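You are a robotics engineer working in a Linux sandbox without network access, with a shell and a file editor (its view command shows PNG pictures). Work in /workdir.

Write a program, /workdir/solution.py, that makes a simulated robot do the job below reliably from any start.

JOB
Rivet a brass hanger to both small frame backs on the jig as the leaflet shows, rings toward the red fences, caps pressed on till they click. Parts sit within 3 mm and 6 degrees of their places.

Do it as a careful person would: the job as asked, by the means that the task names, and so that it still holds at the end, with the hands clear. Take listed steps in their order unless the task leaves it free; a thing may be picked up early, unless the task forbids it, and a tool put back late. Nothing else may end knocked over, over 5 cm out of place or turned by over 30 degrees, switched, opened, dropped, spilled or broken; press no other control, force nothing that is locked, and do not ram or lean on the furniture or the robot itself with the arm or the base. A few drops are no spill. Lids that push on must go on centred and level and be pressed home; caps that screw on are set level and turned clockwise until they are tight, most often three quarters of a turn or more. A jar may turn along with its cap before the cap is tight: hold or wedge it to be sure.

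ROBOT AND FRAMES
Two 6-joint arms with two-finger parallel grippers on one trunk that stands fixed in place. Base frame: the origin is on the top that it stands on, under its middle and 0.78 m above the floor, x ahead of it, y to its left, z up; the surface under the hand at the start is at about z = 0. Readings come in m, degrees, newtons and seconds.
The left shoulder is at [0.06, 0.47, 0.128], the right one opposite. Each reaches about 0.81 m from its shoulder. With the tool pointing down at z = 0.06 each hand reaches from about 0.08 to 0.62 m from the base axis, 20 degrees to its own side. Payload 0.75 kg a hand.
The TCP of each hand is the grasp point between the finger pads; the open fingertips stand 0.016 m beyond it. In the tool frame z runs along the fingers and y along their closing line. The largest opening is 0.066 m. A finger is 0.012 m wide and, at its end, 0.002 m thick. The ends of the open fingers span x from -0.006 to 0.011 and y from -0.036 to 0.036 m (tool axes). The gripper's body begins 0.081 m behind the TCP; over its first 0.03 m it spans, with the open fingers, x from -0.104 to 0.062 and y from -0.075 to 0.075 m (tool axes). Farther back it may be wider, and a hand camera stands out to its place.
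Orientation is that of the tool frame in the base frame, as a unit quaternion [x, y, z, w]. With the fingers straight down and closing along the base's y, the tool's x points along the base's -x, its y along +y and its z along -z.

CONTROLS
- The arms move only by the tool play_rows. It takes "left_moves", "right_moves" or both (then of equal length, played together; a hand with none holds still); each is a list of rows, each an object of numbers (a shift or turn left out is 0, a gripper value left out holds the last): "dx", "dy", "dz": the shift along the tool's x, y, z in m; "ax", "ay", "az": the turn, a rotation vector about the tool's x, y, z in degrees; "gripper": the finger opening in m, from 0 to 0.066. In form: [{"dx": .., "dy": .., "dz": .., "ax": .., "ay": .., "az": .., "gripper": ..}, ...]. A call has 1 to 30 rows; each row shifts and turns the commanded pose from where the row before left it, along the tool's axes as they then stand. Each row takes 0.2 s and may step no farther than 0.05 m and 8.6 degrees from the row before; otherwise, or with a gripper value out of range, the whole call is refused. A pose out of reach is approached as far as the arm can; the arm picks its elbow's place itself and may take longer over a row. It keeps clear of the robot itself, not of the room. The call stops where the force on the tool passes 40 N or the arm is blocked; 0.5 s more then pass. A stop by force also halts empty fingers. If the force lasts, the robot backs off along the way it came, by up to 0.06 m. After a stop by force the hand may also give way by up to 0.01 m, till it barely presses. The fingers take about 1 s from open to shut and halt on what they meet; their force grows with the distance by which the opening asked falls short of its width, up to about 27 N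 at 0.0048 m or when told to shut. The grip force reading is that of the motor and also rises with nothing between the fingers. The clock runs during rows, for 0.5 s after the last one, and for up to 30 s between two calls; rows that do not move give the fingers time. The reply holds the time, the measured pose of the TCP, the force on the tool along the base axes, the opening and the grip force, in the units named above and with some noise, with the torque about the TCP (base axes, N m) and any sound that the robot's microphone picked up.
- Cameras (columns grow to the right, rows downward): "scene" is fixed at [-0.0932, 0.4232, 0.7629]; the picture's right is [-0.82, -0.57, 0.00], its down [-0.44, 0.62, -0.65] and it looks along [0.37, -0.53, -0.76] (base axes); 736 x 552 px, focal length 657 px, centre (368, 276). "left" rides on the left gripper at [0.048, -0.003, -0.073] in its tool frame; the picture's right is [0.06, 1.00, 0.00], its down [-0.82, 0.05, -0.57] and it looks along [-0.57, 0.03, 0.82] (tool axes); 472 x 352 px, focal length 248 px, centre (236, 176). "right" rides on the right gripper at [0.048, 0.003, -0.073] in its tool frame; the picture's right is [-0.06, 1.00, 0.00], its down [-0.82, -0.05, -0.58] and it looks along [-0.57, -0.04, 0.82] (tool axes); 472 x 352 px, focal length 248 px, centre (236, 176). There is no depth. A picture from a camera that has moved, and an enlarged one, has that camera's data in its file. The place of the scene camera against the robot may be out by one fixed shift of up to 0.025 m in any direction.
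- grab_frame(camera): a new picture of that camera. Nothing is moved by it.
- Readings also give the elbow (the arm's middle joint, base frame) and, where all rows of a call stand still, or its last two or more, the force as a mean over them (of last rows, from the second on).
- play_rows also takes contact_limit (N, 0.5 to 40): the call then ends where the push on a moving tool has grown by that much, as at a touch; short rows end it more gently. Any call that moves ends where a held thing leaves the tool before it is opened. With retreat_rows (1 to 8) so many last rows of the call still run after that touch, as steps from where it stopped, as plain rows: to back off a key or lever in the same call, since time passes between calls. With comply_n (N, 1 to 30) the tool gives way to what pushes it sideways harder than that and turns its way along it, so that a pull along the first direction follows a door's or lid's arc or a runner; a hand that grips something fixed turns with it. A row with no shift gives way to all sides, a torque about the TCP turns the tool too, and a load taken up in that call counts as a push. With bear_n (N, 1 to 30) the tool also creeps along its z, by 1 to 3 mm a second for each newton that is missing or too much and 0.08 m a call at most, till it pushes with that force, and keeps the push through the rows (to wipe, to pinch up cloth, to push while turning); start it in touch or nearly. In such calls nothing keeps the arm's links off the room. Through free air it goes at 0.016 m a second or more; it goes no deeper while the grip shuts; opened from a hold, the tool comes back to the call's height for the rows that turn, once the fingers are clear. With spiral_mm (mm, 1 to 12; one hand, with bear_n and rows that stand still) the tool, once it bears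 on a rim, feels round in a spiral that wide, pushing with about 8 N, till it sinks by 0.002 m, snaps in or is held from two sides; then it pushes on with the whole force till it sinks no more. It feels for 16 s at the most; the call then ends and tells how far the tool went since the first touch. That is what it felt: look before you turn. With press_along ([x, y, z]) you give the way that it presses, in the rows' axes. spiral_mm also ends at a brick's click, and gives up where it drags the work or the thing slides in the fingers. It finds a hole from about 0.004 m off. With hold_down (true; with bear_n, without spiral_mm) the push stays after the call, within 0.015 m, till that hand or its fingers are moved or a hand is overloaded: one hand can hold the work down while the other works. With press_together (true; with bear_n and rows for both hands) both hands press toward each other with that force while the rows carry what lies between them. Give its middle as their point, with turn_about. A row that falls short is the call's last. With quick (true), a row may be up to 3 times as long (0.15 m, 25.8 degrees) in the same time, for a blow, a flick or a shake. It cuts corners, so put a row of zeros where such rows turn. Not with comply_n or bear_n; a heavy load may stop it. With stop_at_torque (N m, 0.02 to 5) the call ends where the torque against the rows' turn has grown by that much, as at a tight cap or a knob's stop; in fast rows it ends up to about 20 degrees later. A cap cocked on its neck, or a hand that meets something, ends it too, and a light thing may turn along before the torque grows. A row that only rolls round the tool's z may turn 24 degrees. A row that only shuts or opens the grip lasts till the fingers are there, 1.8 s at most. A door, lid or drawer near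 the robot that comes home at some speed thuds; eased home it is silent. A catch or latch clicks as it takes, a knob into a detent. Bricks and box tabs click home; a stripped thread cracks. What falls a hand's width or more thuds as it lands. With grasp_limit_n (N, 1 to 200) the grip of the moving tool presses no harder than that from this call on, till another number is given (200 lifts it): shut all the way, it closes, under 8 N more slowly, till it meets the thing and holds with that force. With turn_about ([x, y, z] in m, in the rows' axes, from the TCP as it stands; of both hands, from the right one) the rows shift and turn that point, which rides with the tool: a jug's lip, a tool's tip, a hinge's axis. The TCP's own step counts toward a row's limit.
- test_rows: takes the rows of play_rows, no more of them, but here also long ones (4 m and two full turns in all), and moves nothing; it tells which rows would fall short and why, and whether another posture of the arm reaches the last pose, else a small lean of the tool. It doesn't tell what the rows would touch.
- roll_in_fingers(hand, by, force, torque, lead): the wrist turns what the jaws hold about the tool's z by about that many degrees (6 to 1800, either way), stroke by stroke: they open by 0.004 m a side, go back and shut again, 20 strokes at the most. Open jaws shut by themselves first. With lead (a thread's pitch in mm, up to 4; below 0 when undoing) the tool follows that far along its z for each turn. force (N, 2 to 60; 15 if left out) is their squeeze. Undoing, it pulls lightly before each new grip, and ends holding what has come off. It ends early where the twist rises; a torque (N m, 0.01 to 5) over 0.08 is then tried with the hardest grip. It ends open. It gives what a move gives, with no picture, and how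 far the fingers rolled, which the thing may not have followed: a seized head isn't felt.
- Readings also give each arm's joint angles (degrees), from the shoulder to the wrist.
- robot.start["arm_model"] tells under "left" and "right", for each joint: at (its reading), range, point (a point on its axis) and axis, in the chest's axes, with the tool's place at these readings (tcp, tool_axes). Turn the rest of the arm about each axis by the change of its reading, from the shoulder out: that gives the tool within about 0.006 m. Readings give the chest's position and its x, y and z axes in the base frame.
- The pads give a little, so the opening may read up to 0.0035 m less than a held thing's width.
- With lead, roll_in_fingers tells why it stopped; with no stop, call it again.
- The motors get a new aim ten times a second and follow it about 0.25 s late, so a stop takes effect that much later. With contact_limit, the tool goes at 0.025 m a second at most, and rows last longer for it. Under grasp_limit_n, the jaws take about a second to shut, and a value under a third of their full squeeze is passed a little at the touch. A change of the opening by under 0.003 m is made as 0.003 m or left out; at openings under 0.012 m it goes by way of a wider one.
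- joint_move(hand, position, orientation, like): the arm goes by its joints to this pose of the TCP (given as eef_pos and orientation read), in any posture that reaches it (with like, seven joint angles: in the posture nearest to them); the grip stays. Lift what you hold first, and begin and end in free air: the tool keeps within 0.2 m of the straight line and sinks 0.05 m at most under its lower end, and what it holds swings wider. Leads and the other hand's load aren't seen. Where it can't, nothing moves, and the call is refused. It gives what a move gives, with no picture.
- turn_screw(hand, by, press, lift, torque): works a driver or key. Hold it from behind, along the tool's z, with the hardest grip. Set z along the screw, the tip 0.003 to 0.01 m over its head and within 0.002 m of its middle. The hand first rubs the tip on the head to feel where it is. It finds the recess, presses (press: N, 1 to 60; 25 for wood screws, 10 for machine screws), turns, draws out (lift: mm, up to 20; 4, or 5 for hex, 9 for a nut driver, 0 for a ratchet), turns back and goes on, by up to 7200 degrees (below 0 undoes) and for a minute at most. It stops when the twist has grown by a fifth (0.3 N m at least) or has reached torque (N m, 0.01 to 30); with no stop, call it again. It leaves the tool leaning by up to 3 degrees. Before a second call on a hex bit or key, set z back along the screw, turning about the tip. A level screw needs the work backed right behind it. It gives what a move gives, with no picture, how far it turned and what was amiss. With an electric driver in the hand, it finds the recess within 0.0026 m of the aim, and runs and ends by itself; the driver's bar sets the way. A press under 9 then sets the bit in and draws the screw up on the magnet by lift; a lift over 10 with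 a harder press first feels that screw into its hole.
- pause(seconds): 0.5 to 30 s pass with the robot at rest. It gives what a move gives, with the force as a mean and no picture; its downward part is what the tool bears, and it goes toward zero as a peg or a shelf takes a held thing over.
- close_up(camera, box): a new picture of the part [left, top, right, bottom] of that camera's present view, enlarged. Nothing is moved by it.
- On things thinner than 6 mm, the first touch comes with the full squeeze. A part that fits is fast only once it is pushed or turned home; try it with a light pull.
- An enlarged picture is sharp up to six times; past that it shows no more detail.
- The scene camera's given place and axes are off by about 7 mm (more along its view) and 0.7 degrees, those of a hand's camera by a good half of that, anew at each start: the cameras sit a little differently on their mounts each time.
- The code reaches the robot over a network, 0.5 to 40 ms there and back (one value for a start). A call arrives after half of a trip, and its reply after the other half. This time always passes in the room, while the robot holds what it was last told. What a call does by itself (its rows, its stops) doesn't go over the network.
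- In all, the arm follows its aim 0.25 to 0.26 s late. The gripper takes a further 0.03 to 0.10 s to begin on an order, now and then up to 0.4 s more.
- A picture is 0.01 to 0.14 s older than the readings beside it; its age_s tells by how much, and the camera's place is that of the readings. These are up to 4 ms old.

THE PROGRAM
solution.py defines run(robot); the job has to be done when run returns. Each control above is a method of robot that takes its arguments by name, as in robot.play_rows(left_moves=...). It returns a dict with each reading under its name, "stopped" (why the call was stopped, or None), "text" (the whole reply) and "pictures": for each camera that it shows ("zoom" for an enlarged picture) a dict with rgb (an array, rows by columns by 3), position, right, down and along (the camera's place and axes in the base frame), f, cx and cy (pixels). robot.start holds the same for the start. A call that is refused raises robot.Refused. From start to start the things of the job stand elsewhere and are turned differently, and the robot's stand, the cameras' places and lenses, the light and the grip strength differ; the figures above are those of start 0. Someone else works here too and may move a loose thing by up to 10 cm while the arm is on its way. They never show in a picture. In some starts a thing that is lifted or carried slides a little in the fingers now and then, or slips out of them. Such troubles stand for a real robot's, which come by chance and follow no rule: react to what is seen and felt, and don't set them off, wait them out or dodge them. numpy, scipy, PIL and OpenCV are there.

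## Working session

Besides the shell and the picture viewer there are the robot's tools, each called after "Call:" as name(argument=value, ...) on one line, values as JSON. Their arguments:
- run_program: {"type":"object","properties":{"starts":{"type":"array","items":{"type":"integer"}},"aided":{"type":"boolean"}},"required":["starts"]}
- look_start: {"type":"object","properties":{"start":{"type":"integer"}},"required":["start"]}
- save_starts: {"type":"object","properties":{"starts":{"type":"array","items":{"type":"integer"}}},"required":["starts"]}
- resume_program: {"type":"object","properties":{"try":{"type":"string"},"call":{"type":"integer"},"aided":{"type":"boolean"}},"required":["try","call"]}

Start 0 reads:
clock: 0.0
left_eef_pos: [0.3451, 0.2342, 0.2317]
left_orientation: [0.002, 1.0, 0.004, -0.005]
left_force: [0.3, 0.4, 0.9]
left_moment: [-0.01, 0.0, 0.04]
left_gripper_width: 0.066
left_grip_force: 0.0
left_joint angles: [39.6, 2.5, 0.0, 86.2, 0.0, 92.1, 39.3]
left_elbow: [0.1161, 0.424, 0.4249]
right_eef_pos: [0.3462, -0.0682, 0.23]
right_orientation: [-0.002, 1.0, -0.007, -0.005]
right_force: [0.1, 0.3, 0.0]
right_moment: [-0.03, 0.03, 0.03]
right_gripper_width: 0.066
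right_grip_force: 0.1
right_joint angles: [54.5, 31.4, 0.0, 43.9, 0.0, 105.8, 54.3]
right_elbow: [0.18, -0.301, 0.3531]
chest position: [0.0001, -0.0001, 0.128]
chest axes: [[1.0, -0.0002, 0.0], [0.0002, 1.0, 0.0], [0.0, 0.0, 1.0]]
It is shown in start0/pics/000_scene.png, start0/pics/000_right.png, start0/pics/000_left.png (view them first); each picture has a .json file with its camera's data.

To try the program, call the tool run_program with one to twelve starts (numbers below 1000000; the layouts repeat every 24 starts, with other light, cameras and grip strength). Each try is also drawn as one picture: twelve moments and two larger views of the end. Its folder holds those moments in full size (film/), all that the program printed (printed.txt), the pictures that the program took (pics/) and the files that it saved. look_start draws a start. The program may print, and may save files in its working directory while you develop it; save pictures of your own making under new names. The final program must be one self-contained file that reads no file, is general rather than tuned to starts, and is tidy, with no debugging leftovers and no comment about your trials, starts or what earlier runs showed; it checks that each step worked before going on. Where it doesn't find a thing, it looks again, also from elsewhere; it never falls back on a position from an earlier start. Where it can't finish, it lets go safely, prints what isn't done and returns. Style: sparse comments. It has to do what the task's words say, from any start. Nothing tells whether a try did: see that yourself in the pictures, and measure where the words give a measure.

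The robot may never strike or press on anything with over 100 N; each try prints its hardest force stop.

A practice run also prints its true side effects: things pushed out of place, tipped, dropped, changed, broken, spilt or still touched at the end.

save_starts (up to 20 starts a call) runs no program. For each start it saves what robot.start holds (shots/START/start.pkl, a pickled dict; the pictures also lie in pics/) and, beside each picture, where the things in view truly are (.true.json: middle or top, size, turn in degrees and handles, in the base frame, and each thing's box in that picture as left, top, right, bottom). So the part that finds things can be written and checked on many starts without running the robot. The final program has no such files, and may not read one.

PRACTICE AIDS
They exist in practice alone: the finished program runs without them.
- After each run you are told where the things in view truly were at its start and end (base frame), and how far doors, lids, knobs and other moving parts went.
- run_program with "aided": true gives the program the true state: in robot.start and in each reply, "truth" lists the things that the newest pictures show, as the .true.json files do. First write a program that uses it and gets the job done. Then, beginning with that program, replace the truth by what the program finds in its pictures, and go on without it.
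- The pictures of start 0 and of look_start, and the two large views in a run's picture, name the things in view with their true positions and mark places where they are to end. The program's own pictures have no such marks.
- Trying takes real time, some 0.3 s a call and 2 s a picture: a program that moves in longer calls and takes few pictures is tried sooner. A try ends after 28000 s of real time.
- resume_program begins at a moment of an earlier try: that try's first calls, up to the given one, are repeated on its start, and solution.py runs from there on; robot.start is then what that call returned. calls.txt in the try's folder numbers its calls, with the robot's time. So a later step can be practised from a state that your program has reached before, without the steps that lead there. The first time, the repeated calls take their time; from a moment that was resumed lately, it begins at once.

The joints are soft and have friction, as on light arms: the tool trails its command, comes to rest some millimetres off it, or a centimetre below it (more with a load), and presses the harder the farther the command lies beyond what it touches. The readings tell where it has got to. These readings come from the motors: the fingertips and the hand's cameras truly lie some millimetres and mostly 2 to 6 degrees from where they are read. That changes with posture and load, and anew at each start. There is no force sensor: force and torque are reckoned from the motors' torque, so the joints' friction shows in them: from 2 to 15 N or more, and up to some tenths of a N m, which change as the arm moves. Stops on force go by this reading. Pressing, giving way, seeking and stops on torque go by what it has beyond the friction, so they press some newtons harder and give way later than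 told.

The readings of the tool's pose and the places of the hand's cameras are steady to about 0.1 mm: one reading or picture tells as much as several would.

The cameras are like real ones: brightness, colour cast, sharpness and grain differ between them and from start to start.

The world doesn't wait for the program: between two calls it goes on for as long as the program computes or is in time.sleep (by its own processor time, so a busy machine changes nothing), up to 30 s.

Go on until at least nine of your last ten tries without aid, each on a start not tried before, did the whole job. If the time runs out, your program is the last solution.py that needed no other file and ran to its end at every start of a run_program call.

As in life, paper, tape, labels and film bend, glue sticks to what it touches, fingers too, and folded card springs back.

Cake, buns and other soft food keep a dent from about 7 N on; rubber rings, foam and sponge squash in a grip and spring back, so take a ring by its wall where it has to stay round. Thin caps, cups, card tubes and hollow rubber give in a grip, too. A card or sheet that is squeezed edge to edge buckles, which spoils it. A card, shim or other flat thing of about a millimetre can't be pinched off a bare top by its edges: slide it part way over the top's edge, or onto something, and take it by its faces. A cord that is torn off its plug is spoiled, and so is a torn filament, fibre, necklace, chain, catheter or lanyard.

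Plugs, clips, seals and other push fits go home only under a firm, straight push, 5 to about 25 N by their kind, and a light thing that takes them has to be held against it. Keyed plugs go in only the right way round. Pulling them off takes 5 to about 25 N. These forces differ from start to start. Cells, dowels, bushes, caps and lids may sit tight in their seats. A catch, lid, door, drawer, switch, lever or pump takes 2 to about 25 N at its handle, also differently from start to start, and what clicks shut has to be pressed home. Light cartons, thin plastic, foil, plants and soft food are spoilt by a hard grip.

```bash
cd /workdir; ls -laR . | head -50; for f in start0/pics/*.json; do echo $f; cat $f; echo; done; nproc; free -g; python3 -V
```

```text
.:
total 16
drwxr-xr-x  4 agent agent 4096 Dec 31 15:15 .
drwxr-xr-x 22 root  root  4096 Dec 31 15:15 ..
drwxr-xr-x  2 agent agent 4096 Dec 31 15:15 pics
drwxr-xr-x  3 agent agent 4096 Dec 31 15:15 start0

./pics:
total 8
drwxr-xr-x 2 agent agent 4096 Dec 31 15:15 .
drwxr-xr-x 4 agent agent 4096 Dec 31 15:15 ..

./start0:
total 12
drwxr-xr-x 3 agent agent 4096 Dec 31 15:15 .
drwxr-xr-x 4 agent agent 4096 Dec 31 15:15 ..
drwxr-xr-x 2 agent agent 4096 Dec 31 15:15 pics

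./start0/pics:
total 1276
drwxr-xr-x 2 agent agent   4096 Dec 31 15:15 .
drwxr-xr-x 3 agent agent   4096 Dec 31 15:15 ..
-rw-r--r-- 1 agent agent    197 Jan  1  1970 000_left.json
-rw-r--r-- 1 agent agent 289476 Jan  1  1970 000_left.png
-rw-r--r-- 1 agent agent    201 Jan  1  1970 000_right.json
-rw-r--r-- 1 agent agent 260821 Jan  1  1970 000_right.png
-rw-r--r-- 1 agent agent    198 Jan  1  1970 000_scene.json
-rw-r--r-- 1 agent agent 731856 Jan  1  1970 000_scene.png
start0/pics/000_left.json
{"position": [0.299, 0.2313, 0.3047], "right": [-0.0567, 0.9983, 0.0099], "down": [0.8236, 0.0411, 0.5658], "along": [0.5644, 0.0402, -0.8245], "f": 248.1, "cx": 236.0, "cy": 176.0, "age_s": 0.044}
start0/pics/000_right.json
{"position": [0.2994, -0.0635, 0.3032], "right": [0.0556, 0.9984, -0.0146], "down": [0.8233, -0.0375, 0.5664], "along": [0.5649, -0.0435, -0.8241], "f": 248.1, "cx": 236.0, "cy": 176.0, "age_s": 0.044}
start0/pics/000_scene.json
{"position": [-0.0932, 0.4232, 0.7629], "right": [-0.8186, -0.5744, 0.0], "down": [-0.438, 0.6242, -0.647], "along": [0.3716, -0.5296, -0.7625], "f": 656.7, "cx": 368.0, "cy": 276.0, "age_s": 0.055}
2
               total        used        free      shared  buff/cache   available
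Mem:               3           0           3           0           0           3
Swap:              0           0           0
Python 3.13.15
```

View /workdir/start0/pics/000_scene.png

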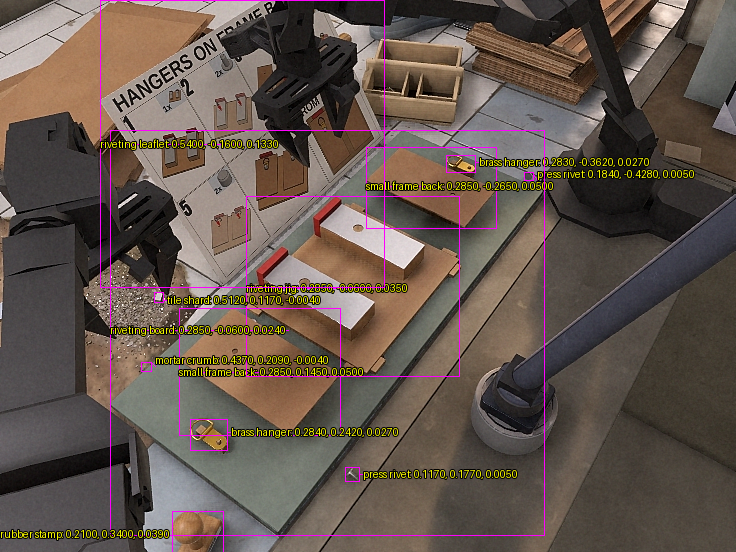

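View /workdir/start0/pics/000_right.png

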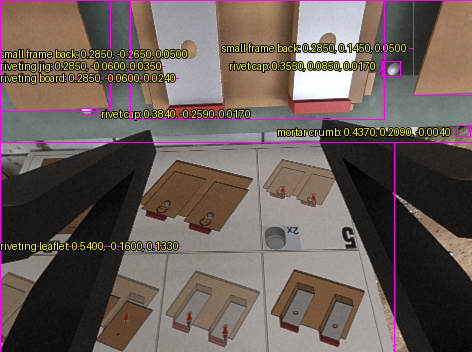

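View /workdir/start0/pics/000_left.png

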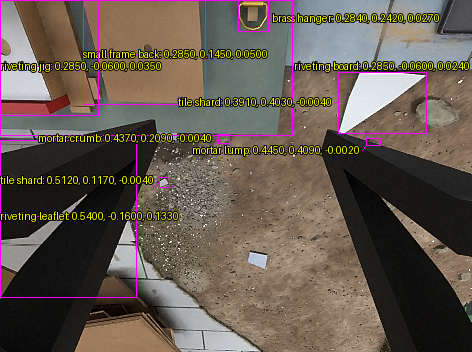

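Call:
save_starts(starts=[0,1,2,3,4,5,6,7,8,9,10,11])

```text
shots/0: start.pkl, pics/000_scene.true.json, pics/000_right.true.json, pics/000_left.true.json
shots/1: start.pkl, pics/000_scene.true.json, pics/000_right.true.json, pics/000_left.true.json
shots/2: start.pkl, pics/000_scene.true.json, pics/000_right.true.json, pics/000_left.true.json
shots/3: start.pkl, pics/000_scene.true.json, pics/000_right.true.json, pics/000_left.true.json
shots/4: start.pkl, pics/000_scene.true.json, pics/000_right.true.json, pics/000_left.true.json
shots/5: start.pkl, pics/000_scene.true.json, pics/000_right.true.json, pics/000_left.true.json
shots/6: start.pkl, pics/000_scene.true.json, pics/000_right.true.json, pics/000_left.true.json
shots/7: start.pkl, pics/000_scene.true.json, pics/000_right.true.json, pics/000_left.true.json
shots/8: start.pkl, pics/000_scene.true.json, pics/000_right.true.json, pics/000_left.true.json
shots/9: start.pkl, pics/000_scene.true.json, pics/000_right.true.json, pics/000_left.true.json
shots/10: start.pkl, pics/000_scene.true.json, pics/000_right.true.json, pics/000_left.true.json
shots/11: start.pkl, pics/000_scene.true.json, pics/000_right.true.json, pics/000_left.true.json
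```

Call:
look_start(start=1)

```text
clock: 0.0
left_eef_pos: [0.3469, 0.3212, 0.2742]
left_orientation: [0.001, 1.0, 0.004, -0.007]
left_force: [-0.2, 0.7, -0.3]
left_moment: [-0.01, 0.04, -0.01]
left_gripper_width: 0.0661
left_grip_force: 0.2
left_joint angles: [27.4, -5.8, 0.0, 87.9, 0.1, 98.8, 27.2]
left_elbow: [0.0861, 0.4568, 0.4329]
right_eef_pos: [0.2824, -0.0602, 0.2806]
right_orientation: [-0.003, 1.0, -0.007, -0.003]
right_force: [1.1, -0.6, -0.2]
right_moment: [-0.06, 0.0, 0.04]
right_gripper_width: 0.0661
right_grip_force: 0.1
right_joint angles: [61.5, 27.7, 0.0, 39.9, 0.1, 113.3, 61.2]
right_elbow: [0.1519, -0.3011, 0.366]
chest position: [0.0001, 0.0001, 0.1279]
chest axes: [[1.0, -0.0002, 0.0], [0.0002, 1.0, 0.0], [0.0, 0.0, 1.0]]
pictures: runs/002_start1/pics/000_scene.png, runs/002_start1/pics/000_right.png, runs/002_start1/pics/000_left.png
```

```bash
cd /workdir; ls -R shots/0; cat shots/0/pics/000_scene.true.json; echo; cat shots/0/pics/000_right.true.json; python3 -c "
import pickle
s=pickle.load(open('shots/0/start.pkl','rb'))
for k,v in s.items():
    if k=='pictures':
        for c,p in v.items(): print(c,{a:(b if a!='rgb' else b.shape) for a,b in p.items()})
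    else: print(k,repr(v))
"
```

```text
shots/0:
pics
start.pkl

shots/0/pics:
000_left.json
000_left.png
000_left.true.json
000_right.json
000_right.png
000_right.true.json
000_scene.json
000_scene.png
000_scene.true.json
{"time_s": 0.0, "things": [{"name": "press rivet", "centre": [0.117, 0.177, 0.005], "size": [0.014, 0.014, 0.014], "yaw": 89.0, "tilt": 110, "foot_top_z": [-0.005, 0.015], "box": [345, 467, 359, 481]}, {"name": "small frame back", "centre": [0.285, 0.145, 0.05], "size": [0.1, 0.18, 0.003], "yaw": -90.0, "tilt": 0, "foot_top_z": [0.048, 0.051], "box": [179, 308, 340, 435]}, {"name": "brass hanger", "centre": [0.284, 0.242, 0.027], "size": [0.03, 0.051, 0.006], "yaw": -90.0, "tilt": 0, "foot_top_z": [0.024, 0.03], "box": [190, 419, 227, 450]}, {"name": "press rivet", "centre": [0.184, -0.428, 0.005], "size": [0.014, 0.014, 0.014], "yaw": 1.0, "tilt": 110, "foot_top_z": [-0.005, 0.015], "box": [524, 172, 533, 180]}, {"name": "small frame back", "centre": [0.285, -0.265, 0.05], "size": [0.1, 0.18, 0.003], "yaw": 90.0, "tilt": 0, "foot_top_z": [0.048, 0.051], "box": [366, 147, 496, 228]}, {"name": "brass hanger", "centre": [0.283, -0.362, 0.027], "size": [0.03, 0.051, 0.006], "yaw": -90.0, "tilt": 0, "foot_top_z": [0.024, 0.03], "box": [446, 155, 475, 172]}, {"name": "rivet cap", "centre": [0.355, 0.085, 0.017], "size": [0.014, 0.014, 0.01], "yaw": -70.0, "tilt": 0, "foot_top_z": [0.012, 0.022]}, {"name": "rivet cap", "centre": [0.384, -0.259, 0.017], "size": [0.014, 0.014, 0.01], "yaw": 86.0, "tilt": 0, "foot_top_z": [0.012, 0.022]}, {"name": "riveting jig", "centre": [0.285, -0.06, 0.035], "size": [0.24, 0.21, 0.046], "yaw": -90.0, "tilt": 0, "foot_top_z": [0.012, 0.058], "box": [246, 196, 459, 376]}, {"name": "riveting board", "centre": [0.285, -0.06,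 0.024], "size": [0.68, 0.28, 0.048], "yaw": -90.0, "tilt": 0, "foot_top_z": [0.0, 0.048], "box": [110, 130, 544, 535]}, {"name": "riveting leaflet", "centre": [0.54, -0.16, 0.133], "size": [0.42, 0.193, 0.265], "yaw": -90.0, "tilt": 0, "foot_top_z": [0.0, 0.265], "box": [100, 0, 384, 287]}, {"name": "mortar crumb", "centre": [0.437, 0.209, -0.004], "size": [0.016, 0.017, 0.006], "yaw": -90.0, "tilt": 0, "foot_top_z": [-0.007, -0.001], "box": [141, 362, 151, 371]}, {"name": "rubber stamp", "centre": [0.21, 0.34, 0.039], "size": [0.062, 0.032, 0.078], "yaw": -75.0, "tilt": 0, "foot_top_z": [0.0, 0.078], "handles": [[0.21, 0.34, 0.061]], "box": [172, 511, 223, 552]}, {"name": "tile shard", "centre": [0.391, 0.403, -0.004], "size": [0.083, 0.081, 0.005], "yaw": -90.0, "tilt": 0, "foot_top_z": [-0.007, -0.002]}, {"name": "mortar lump", "centre": [0.445, 0.409, -0.002], "size": [0.028, 0.024, 0.011], "yaw": -90.0, "tilt": 0, "foot_top_z": [-0.007, 0.004]}, {"name": "tile shard", "centre": [0.512, 0.117, -0.004], "size": [0.014, 0.015, 0.005], "yaw": -90.0, "tilt": 0, "foot_top_z": [-0.007, -0.002], "box": [154, 292, 163, 302]}]}
{"time_s": 0.0, "things": [{"name": "press rivet", "centre": [0.117, 0.177, 0.005], "size": [0.014, 0.014, 0.014], "yaw": 89.0, "tilt": 110, "foot_top_z": [-0.005, 0.015]}, {"name": "small frame back", "centre": [0.285, 0.145, 0.05], "size": [0.1, 0.18, 0.003], "yaw": -90.0, "tilt": 0, "foot_top_z": [0.048, 0.051], "box": [413, 0, 472, 95]}, {"name": "brass hanger", "centre": [0.284, 0.242, 0.027], "size": [0.03, 0.051, 0.006], "yaw": -90.0, "tilt": 0, "foot_top_z": [0.024, 0.03]}, {"name": "press rivet", "centre": [0.184, -0.428, 0.005], "size": [0.014, 0.014, 0.014], "yaw": 1.0, "tilt": 110, "foot_top_z": [-0.005, 0.015]}, {"name": "small frame back",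 "centre": [0.285, -0.265, 0.05], "size": [0.1, 0.18, 0.003], "yaw": 90.0, "tilt": 0, "foot_top_z": [0.048, 0.051], "box": [0, 0, 110, 111]}, {"name": "brass hanger", "centre": [0.283, -0.362, 0.027], "size": [0.03, 0.051, 0.006], "yaw": -90.0, "tilt": 0, "foot_top_z": [0.024, 0.03]}, {"name": "rivet cap", "centre": [0.355, 0.085, 0.017], "size": [0.014, 0.014, 0.01], "yaw": -70.0, "tilt": 0, "foot_top_z": [0.012, 0.022], "box": [382, 61, 400, 76]}, {"name": "rivet cap", "centre": [0.384, -0.259, 0.017], "size": [0.014, 0.014, 0.01], "yaw": 86.0, "tilt": 0, "foot_top_z": [0.012, 0.022], "box": [81, 108, 97, 115]}, {"name": "riveting jig", "centre": [0.285, -0.06, 0.035], "size": [0.24, 0.21, 0.046], "yaw": -90.0, "tilt": 0, "foot_top_z": [0.012, 0.058], "box": [130, 0, 384, 119]}, {"name": "riveting board", "centre": [0.285, -0.06, 0.024], "size": [0.68, 0.28, 0.048], "yaw": -90.0, "tilt": 0, "foot_top_z": [0.0, 0.048], "box": [0, 0, 472, 142]}, {"name": "riveting leaflet", "centre": [0.54, -0.16, 0.133], "size": [0.42, 0.193, 0.265], "yaw": -90.0, "tilt": 0, "foot_top_z": [0.0, 0.265], "box": [0, 142, 394, 352]}, {"name": "mortar crumb", "centre": [0.437, 0.209, -0.004], "size": [0.016, 0.017, 0.006], "yaw": -90.0, "tilt": 0, "foot_top_z": [-0.007, -0.001], "box": [457, 125, 470, 136]}, {"name": "rubber stamp", "centre": [0.21, 0.34, 0.039], "size": [0.062, 0.032, 0.078], "yaw": -75.0, "tilt": 0, "foot_top_z": [0.0, 0.078], "handles": [[0.21, 0.34, 0.061]]}, {"name": "tile shard", "centre": [0.391, 0.403, -0.004], "size": [0.083, 0.081, 0.005], "yaw": -90.0, "tilt": 0, "foot_top_z": [-0.007, -0.002]}, {"name": "mortar lump", "centre": [0.445, 0.409, -0.002], "size": [0.028, 0.024, 0.011], "yaw": -90.0, "tilt": 0, "foot_top_z": [-0.007, 0.004]}, {"name": "tile shard", "centre":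 [0.512, 0.117, -0.004], "size": [0.014, 0.015, 0.005], "yaw": -90.0, "tilt": 0, "foot_top_z": [-0.007, -0.002]}]}stopped None
text 'clock: 0.0\nleft_eef_pos: [0.3451, 0.2342, 0.2317]\nleft_orientation: [0.002, 1.0, 0.004, -0.005]\nleft_force: [0.3, 0.4, 0.9]\nleft_moment: [-0.01, 0.0, 0.04]\nleft_gripper_width: 0.066\nleft_grip_force: 0.0\nleft_joint angles: [39.6, 2.5, 0.0, 86.2, 0.0, 92.1, 39.3]\nleft_elbow: [0.1161, 0.424, 0.4249]\nright_eef_pos: [0.3462, -0.0682, 0.23]\nright_orientation: [-0.002, 1.0, -0.007, -0.005]\nright_force: [0.1, 0.3, 0.0]\nright_moment: [-0.03, 0.03, 0.03]\nright_gripper_width: 0.066\nright_grip_force: 0.1\nright_joint angles: [54.5, 31.4, 0.0, 43.9, 0.0, 105.8, 54.3]\nright_elbow: [0.18, -0.301, 0.3531]\nchest position: [0.0001, -0.0001, 0.128]\nchest axes: [[1.0, -0.0002, 0.0], [0.0002, 1.0, 0.0], [0.0, 0.0, 1.0]]'
clock 0.0
left_eef_pos [0.3451, 0.2342, 0.2317]
left_orientation [0.002, 1.0, 0.004, -0.005]
left_force [0.3, 0.4, 0.9]
left_moment [-0.01, 0.0, 0.04]
left_gripper_width 0.066
left_grip_force 0.0
left_joint angles [39.6, 2.5, 0.0, 86.2, 0.0, 92.1, 39.3]
left_elbow [0.1161, 0.424, 0.4249]
right_eef_pos [0.3462, -0.0682, 0.23]
right_orientation [-0.002, 1.0, -0.007, -0.005]
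right_force [0.1, 0.3, 0.0]
right_moment [-0.03, 0.03, 0.03]
right_gripper_width 0.066
right_grip_force 0.1
right_joint angles [54.5, 31.4, 0.0, 43.9, 0.0, 105.8, 54.3]
right_elbow [0.18, -0.301, 0.3531]
chest position [0.0001, -0.0001, 0.128]
chest axes [[1.0, -0.0002, 0.0], [0.0002, 1.0, 0.0], [0.0, 0.0, 1.0]]
scene {'position': array([-0.0932,  0.4232,  0.7629]), 'right': array([-0.8186, -0.5744,  0.    ]), 'down': array([-0.438 ,  0.6242, -0.647 ]), 'along': array([ 0.3716, -0.5296, -0.7625]), 'f': 656.7, 'cx': 368.0, 'cy': 276.0, 'age_s': 0.055, 'rgb': (552, 736, 3)}
right {'position': array([ 0.2994, -0.0635,  0.3032]), 'right': array([ 0.0556,  0.9984, -0.0146]), 'down': array([ 0.8233, -0.0375,  0.5664]), 'along': array([ 0.5649, -0.0435, -0.8241]), 'f': 248.1, 'cx': 236.0, 'cy': 176.0, 'age_s': 0.044, 'rgb': (352, 472, 3)}
left {'position': array([0.299 , 0.2313, 0.3047]), 'right': array([-0.0567,  0.9983,  0.0099]), 'down': array([0.8236, 0.0411, 0.5658]), 'along': array([ 0.5644,  0.0402, -0.8245]), 'f': 248.1, 'cx': 236.0, 'cy': 176.0, 'age_s': 0.044, 'rgb': (352, 472, 3)}
arm_model {'left': {'at': [39.56, 2.54, 0.01, 86.23, 0.05, 92.07, 39.28], 'range': [[-175.0, 175.0], [-104.0, 70.0], [0.0, 0.0], [2.0, 178.0], [-175.0, 175.0], [-105.0, 126.0], [-175.0, 175.0]], 'point': [[0.06, 0.47, -0.048], [0.06, 0.47, 0.0], [0.06, 0.47, 0.0], [0.1161, 0.4236, 0.2971], [0.2703, 0.2963, 0.3014], [0.3473, 0.2326, 0.3035], [0.3461, 0.2335, 0.1988]], 'axis': [[0.0, 0.0, -1.0], [0.6369, 0.771, 0.0], [0.0, 0.0, 0.0], [0.6369, 0.771, 0.0], [-0.7708, 0.6367, -0.0215], [0.6369, 0.7709, -0.0008], [0.0118, -0.0087, 0.9999]], 'slides': [False, False, False, False, False, False, False], 'tcp': [0.3451, 0.2344, 0.1038], 'tool_axes': [[-0.9999, 0.0041, 0.011], [0.0042, 1.0, 0.0086], [-0.011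, 0.0087, -0.9999]]}, 'right': {'at': [54.53, 31.37, 0.0, 43.86, 0.04, 105.82, 54.32], 'range': [[-175.0, 175.0], [-104.0, 70.0], [0.0, 0.0], [2.0, 178.0], [-175.0, 175.0], [-105.0, 126.0], [-175.0, 175.0]], 'point': [[0.06, -0.47, -0.048], [0.06, -0.47, 0.0], [0.06, -0.47, 0.0], [0.1801, -0.3014, 0.2252], [0.2923, -0.1439, 0.2762], [0.3484, -0.0652, 0.3017], [0.3473, -0.0667, 0.197]], 'axis': [[0.0, 0.0, 1.0], [-0.8144, 0.5803, 0.0], [0.0, 0.0, 0.0], [-0.8144, 0.5803, 0.0], [0.5611, 0.7875, 0.2551], [-0.8145, 0.5801, 0.0006], [-0.0111, -0.0145, -0.9998]], 'slides': [False, False, False, False, False, False, False], 'tcp': [0.3463, -0.0681, 0.102], 'tool_axes': [[-0.9999, -0.003, 0.0103], [-0.0031, 0.9999, -0.0144], [-0.0103, -0.0145, -0.9998]]}}
```

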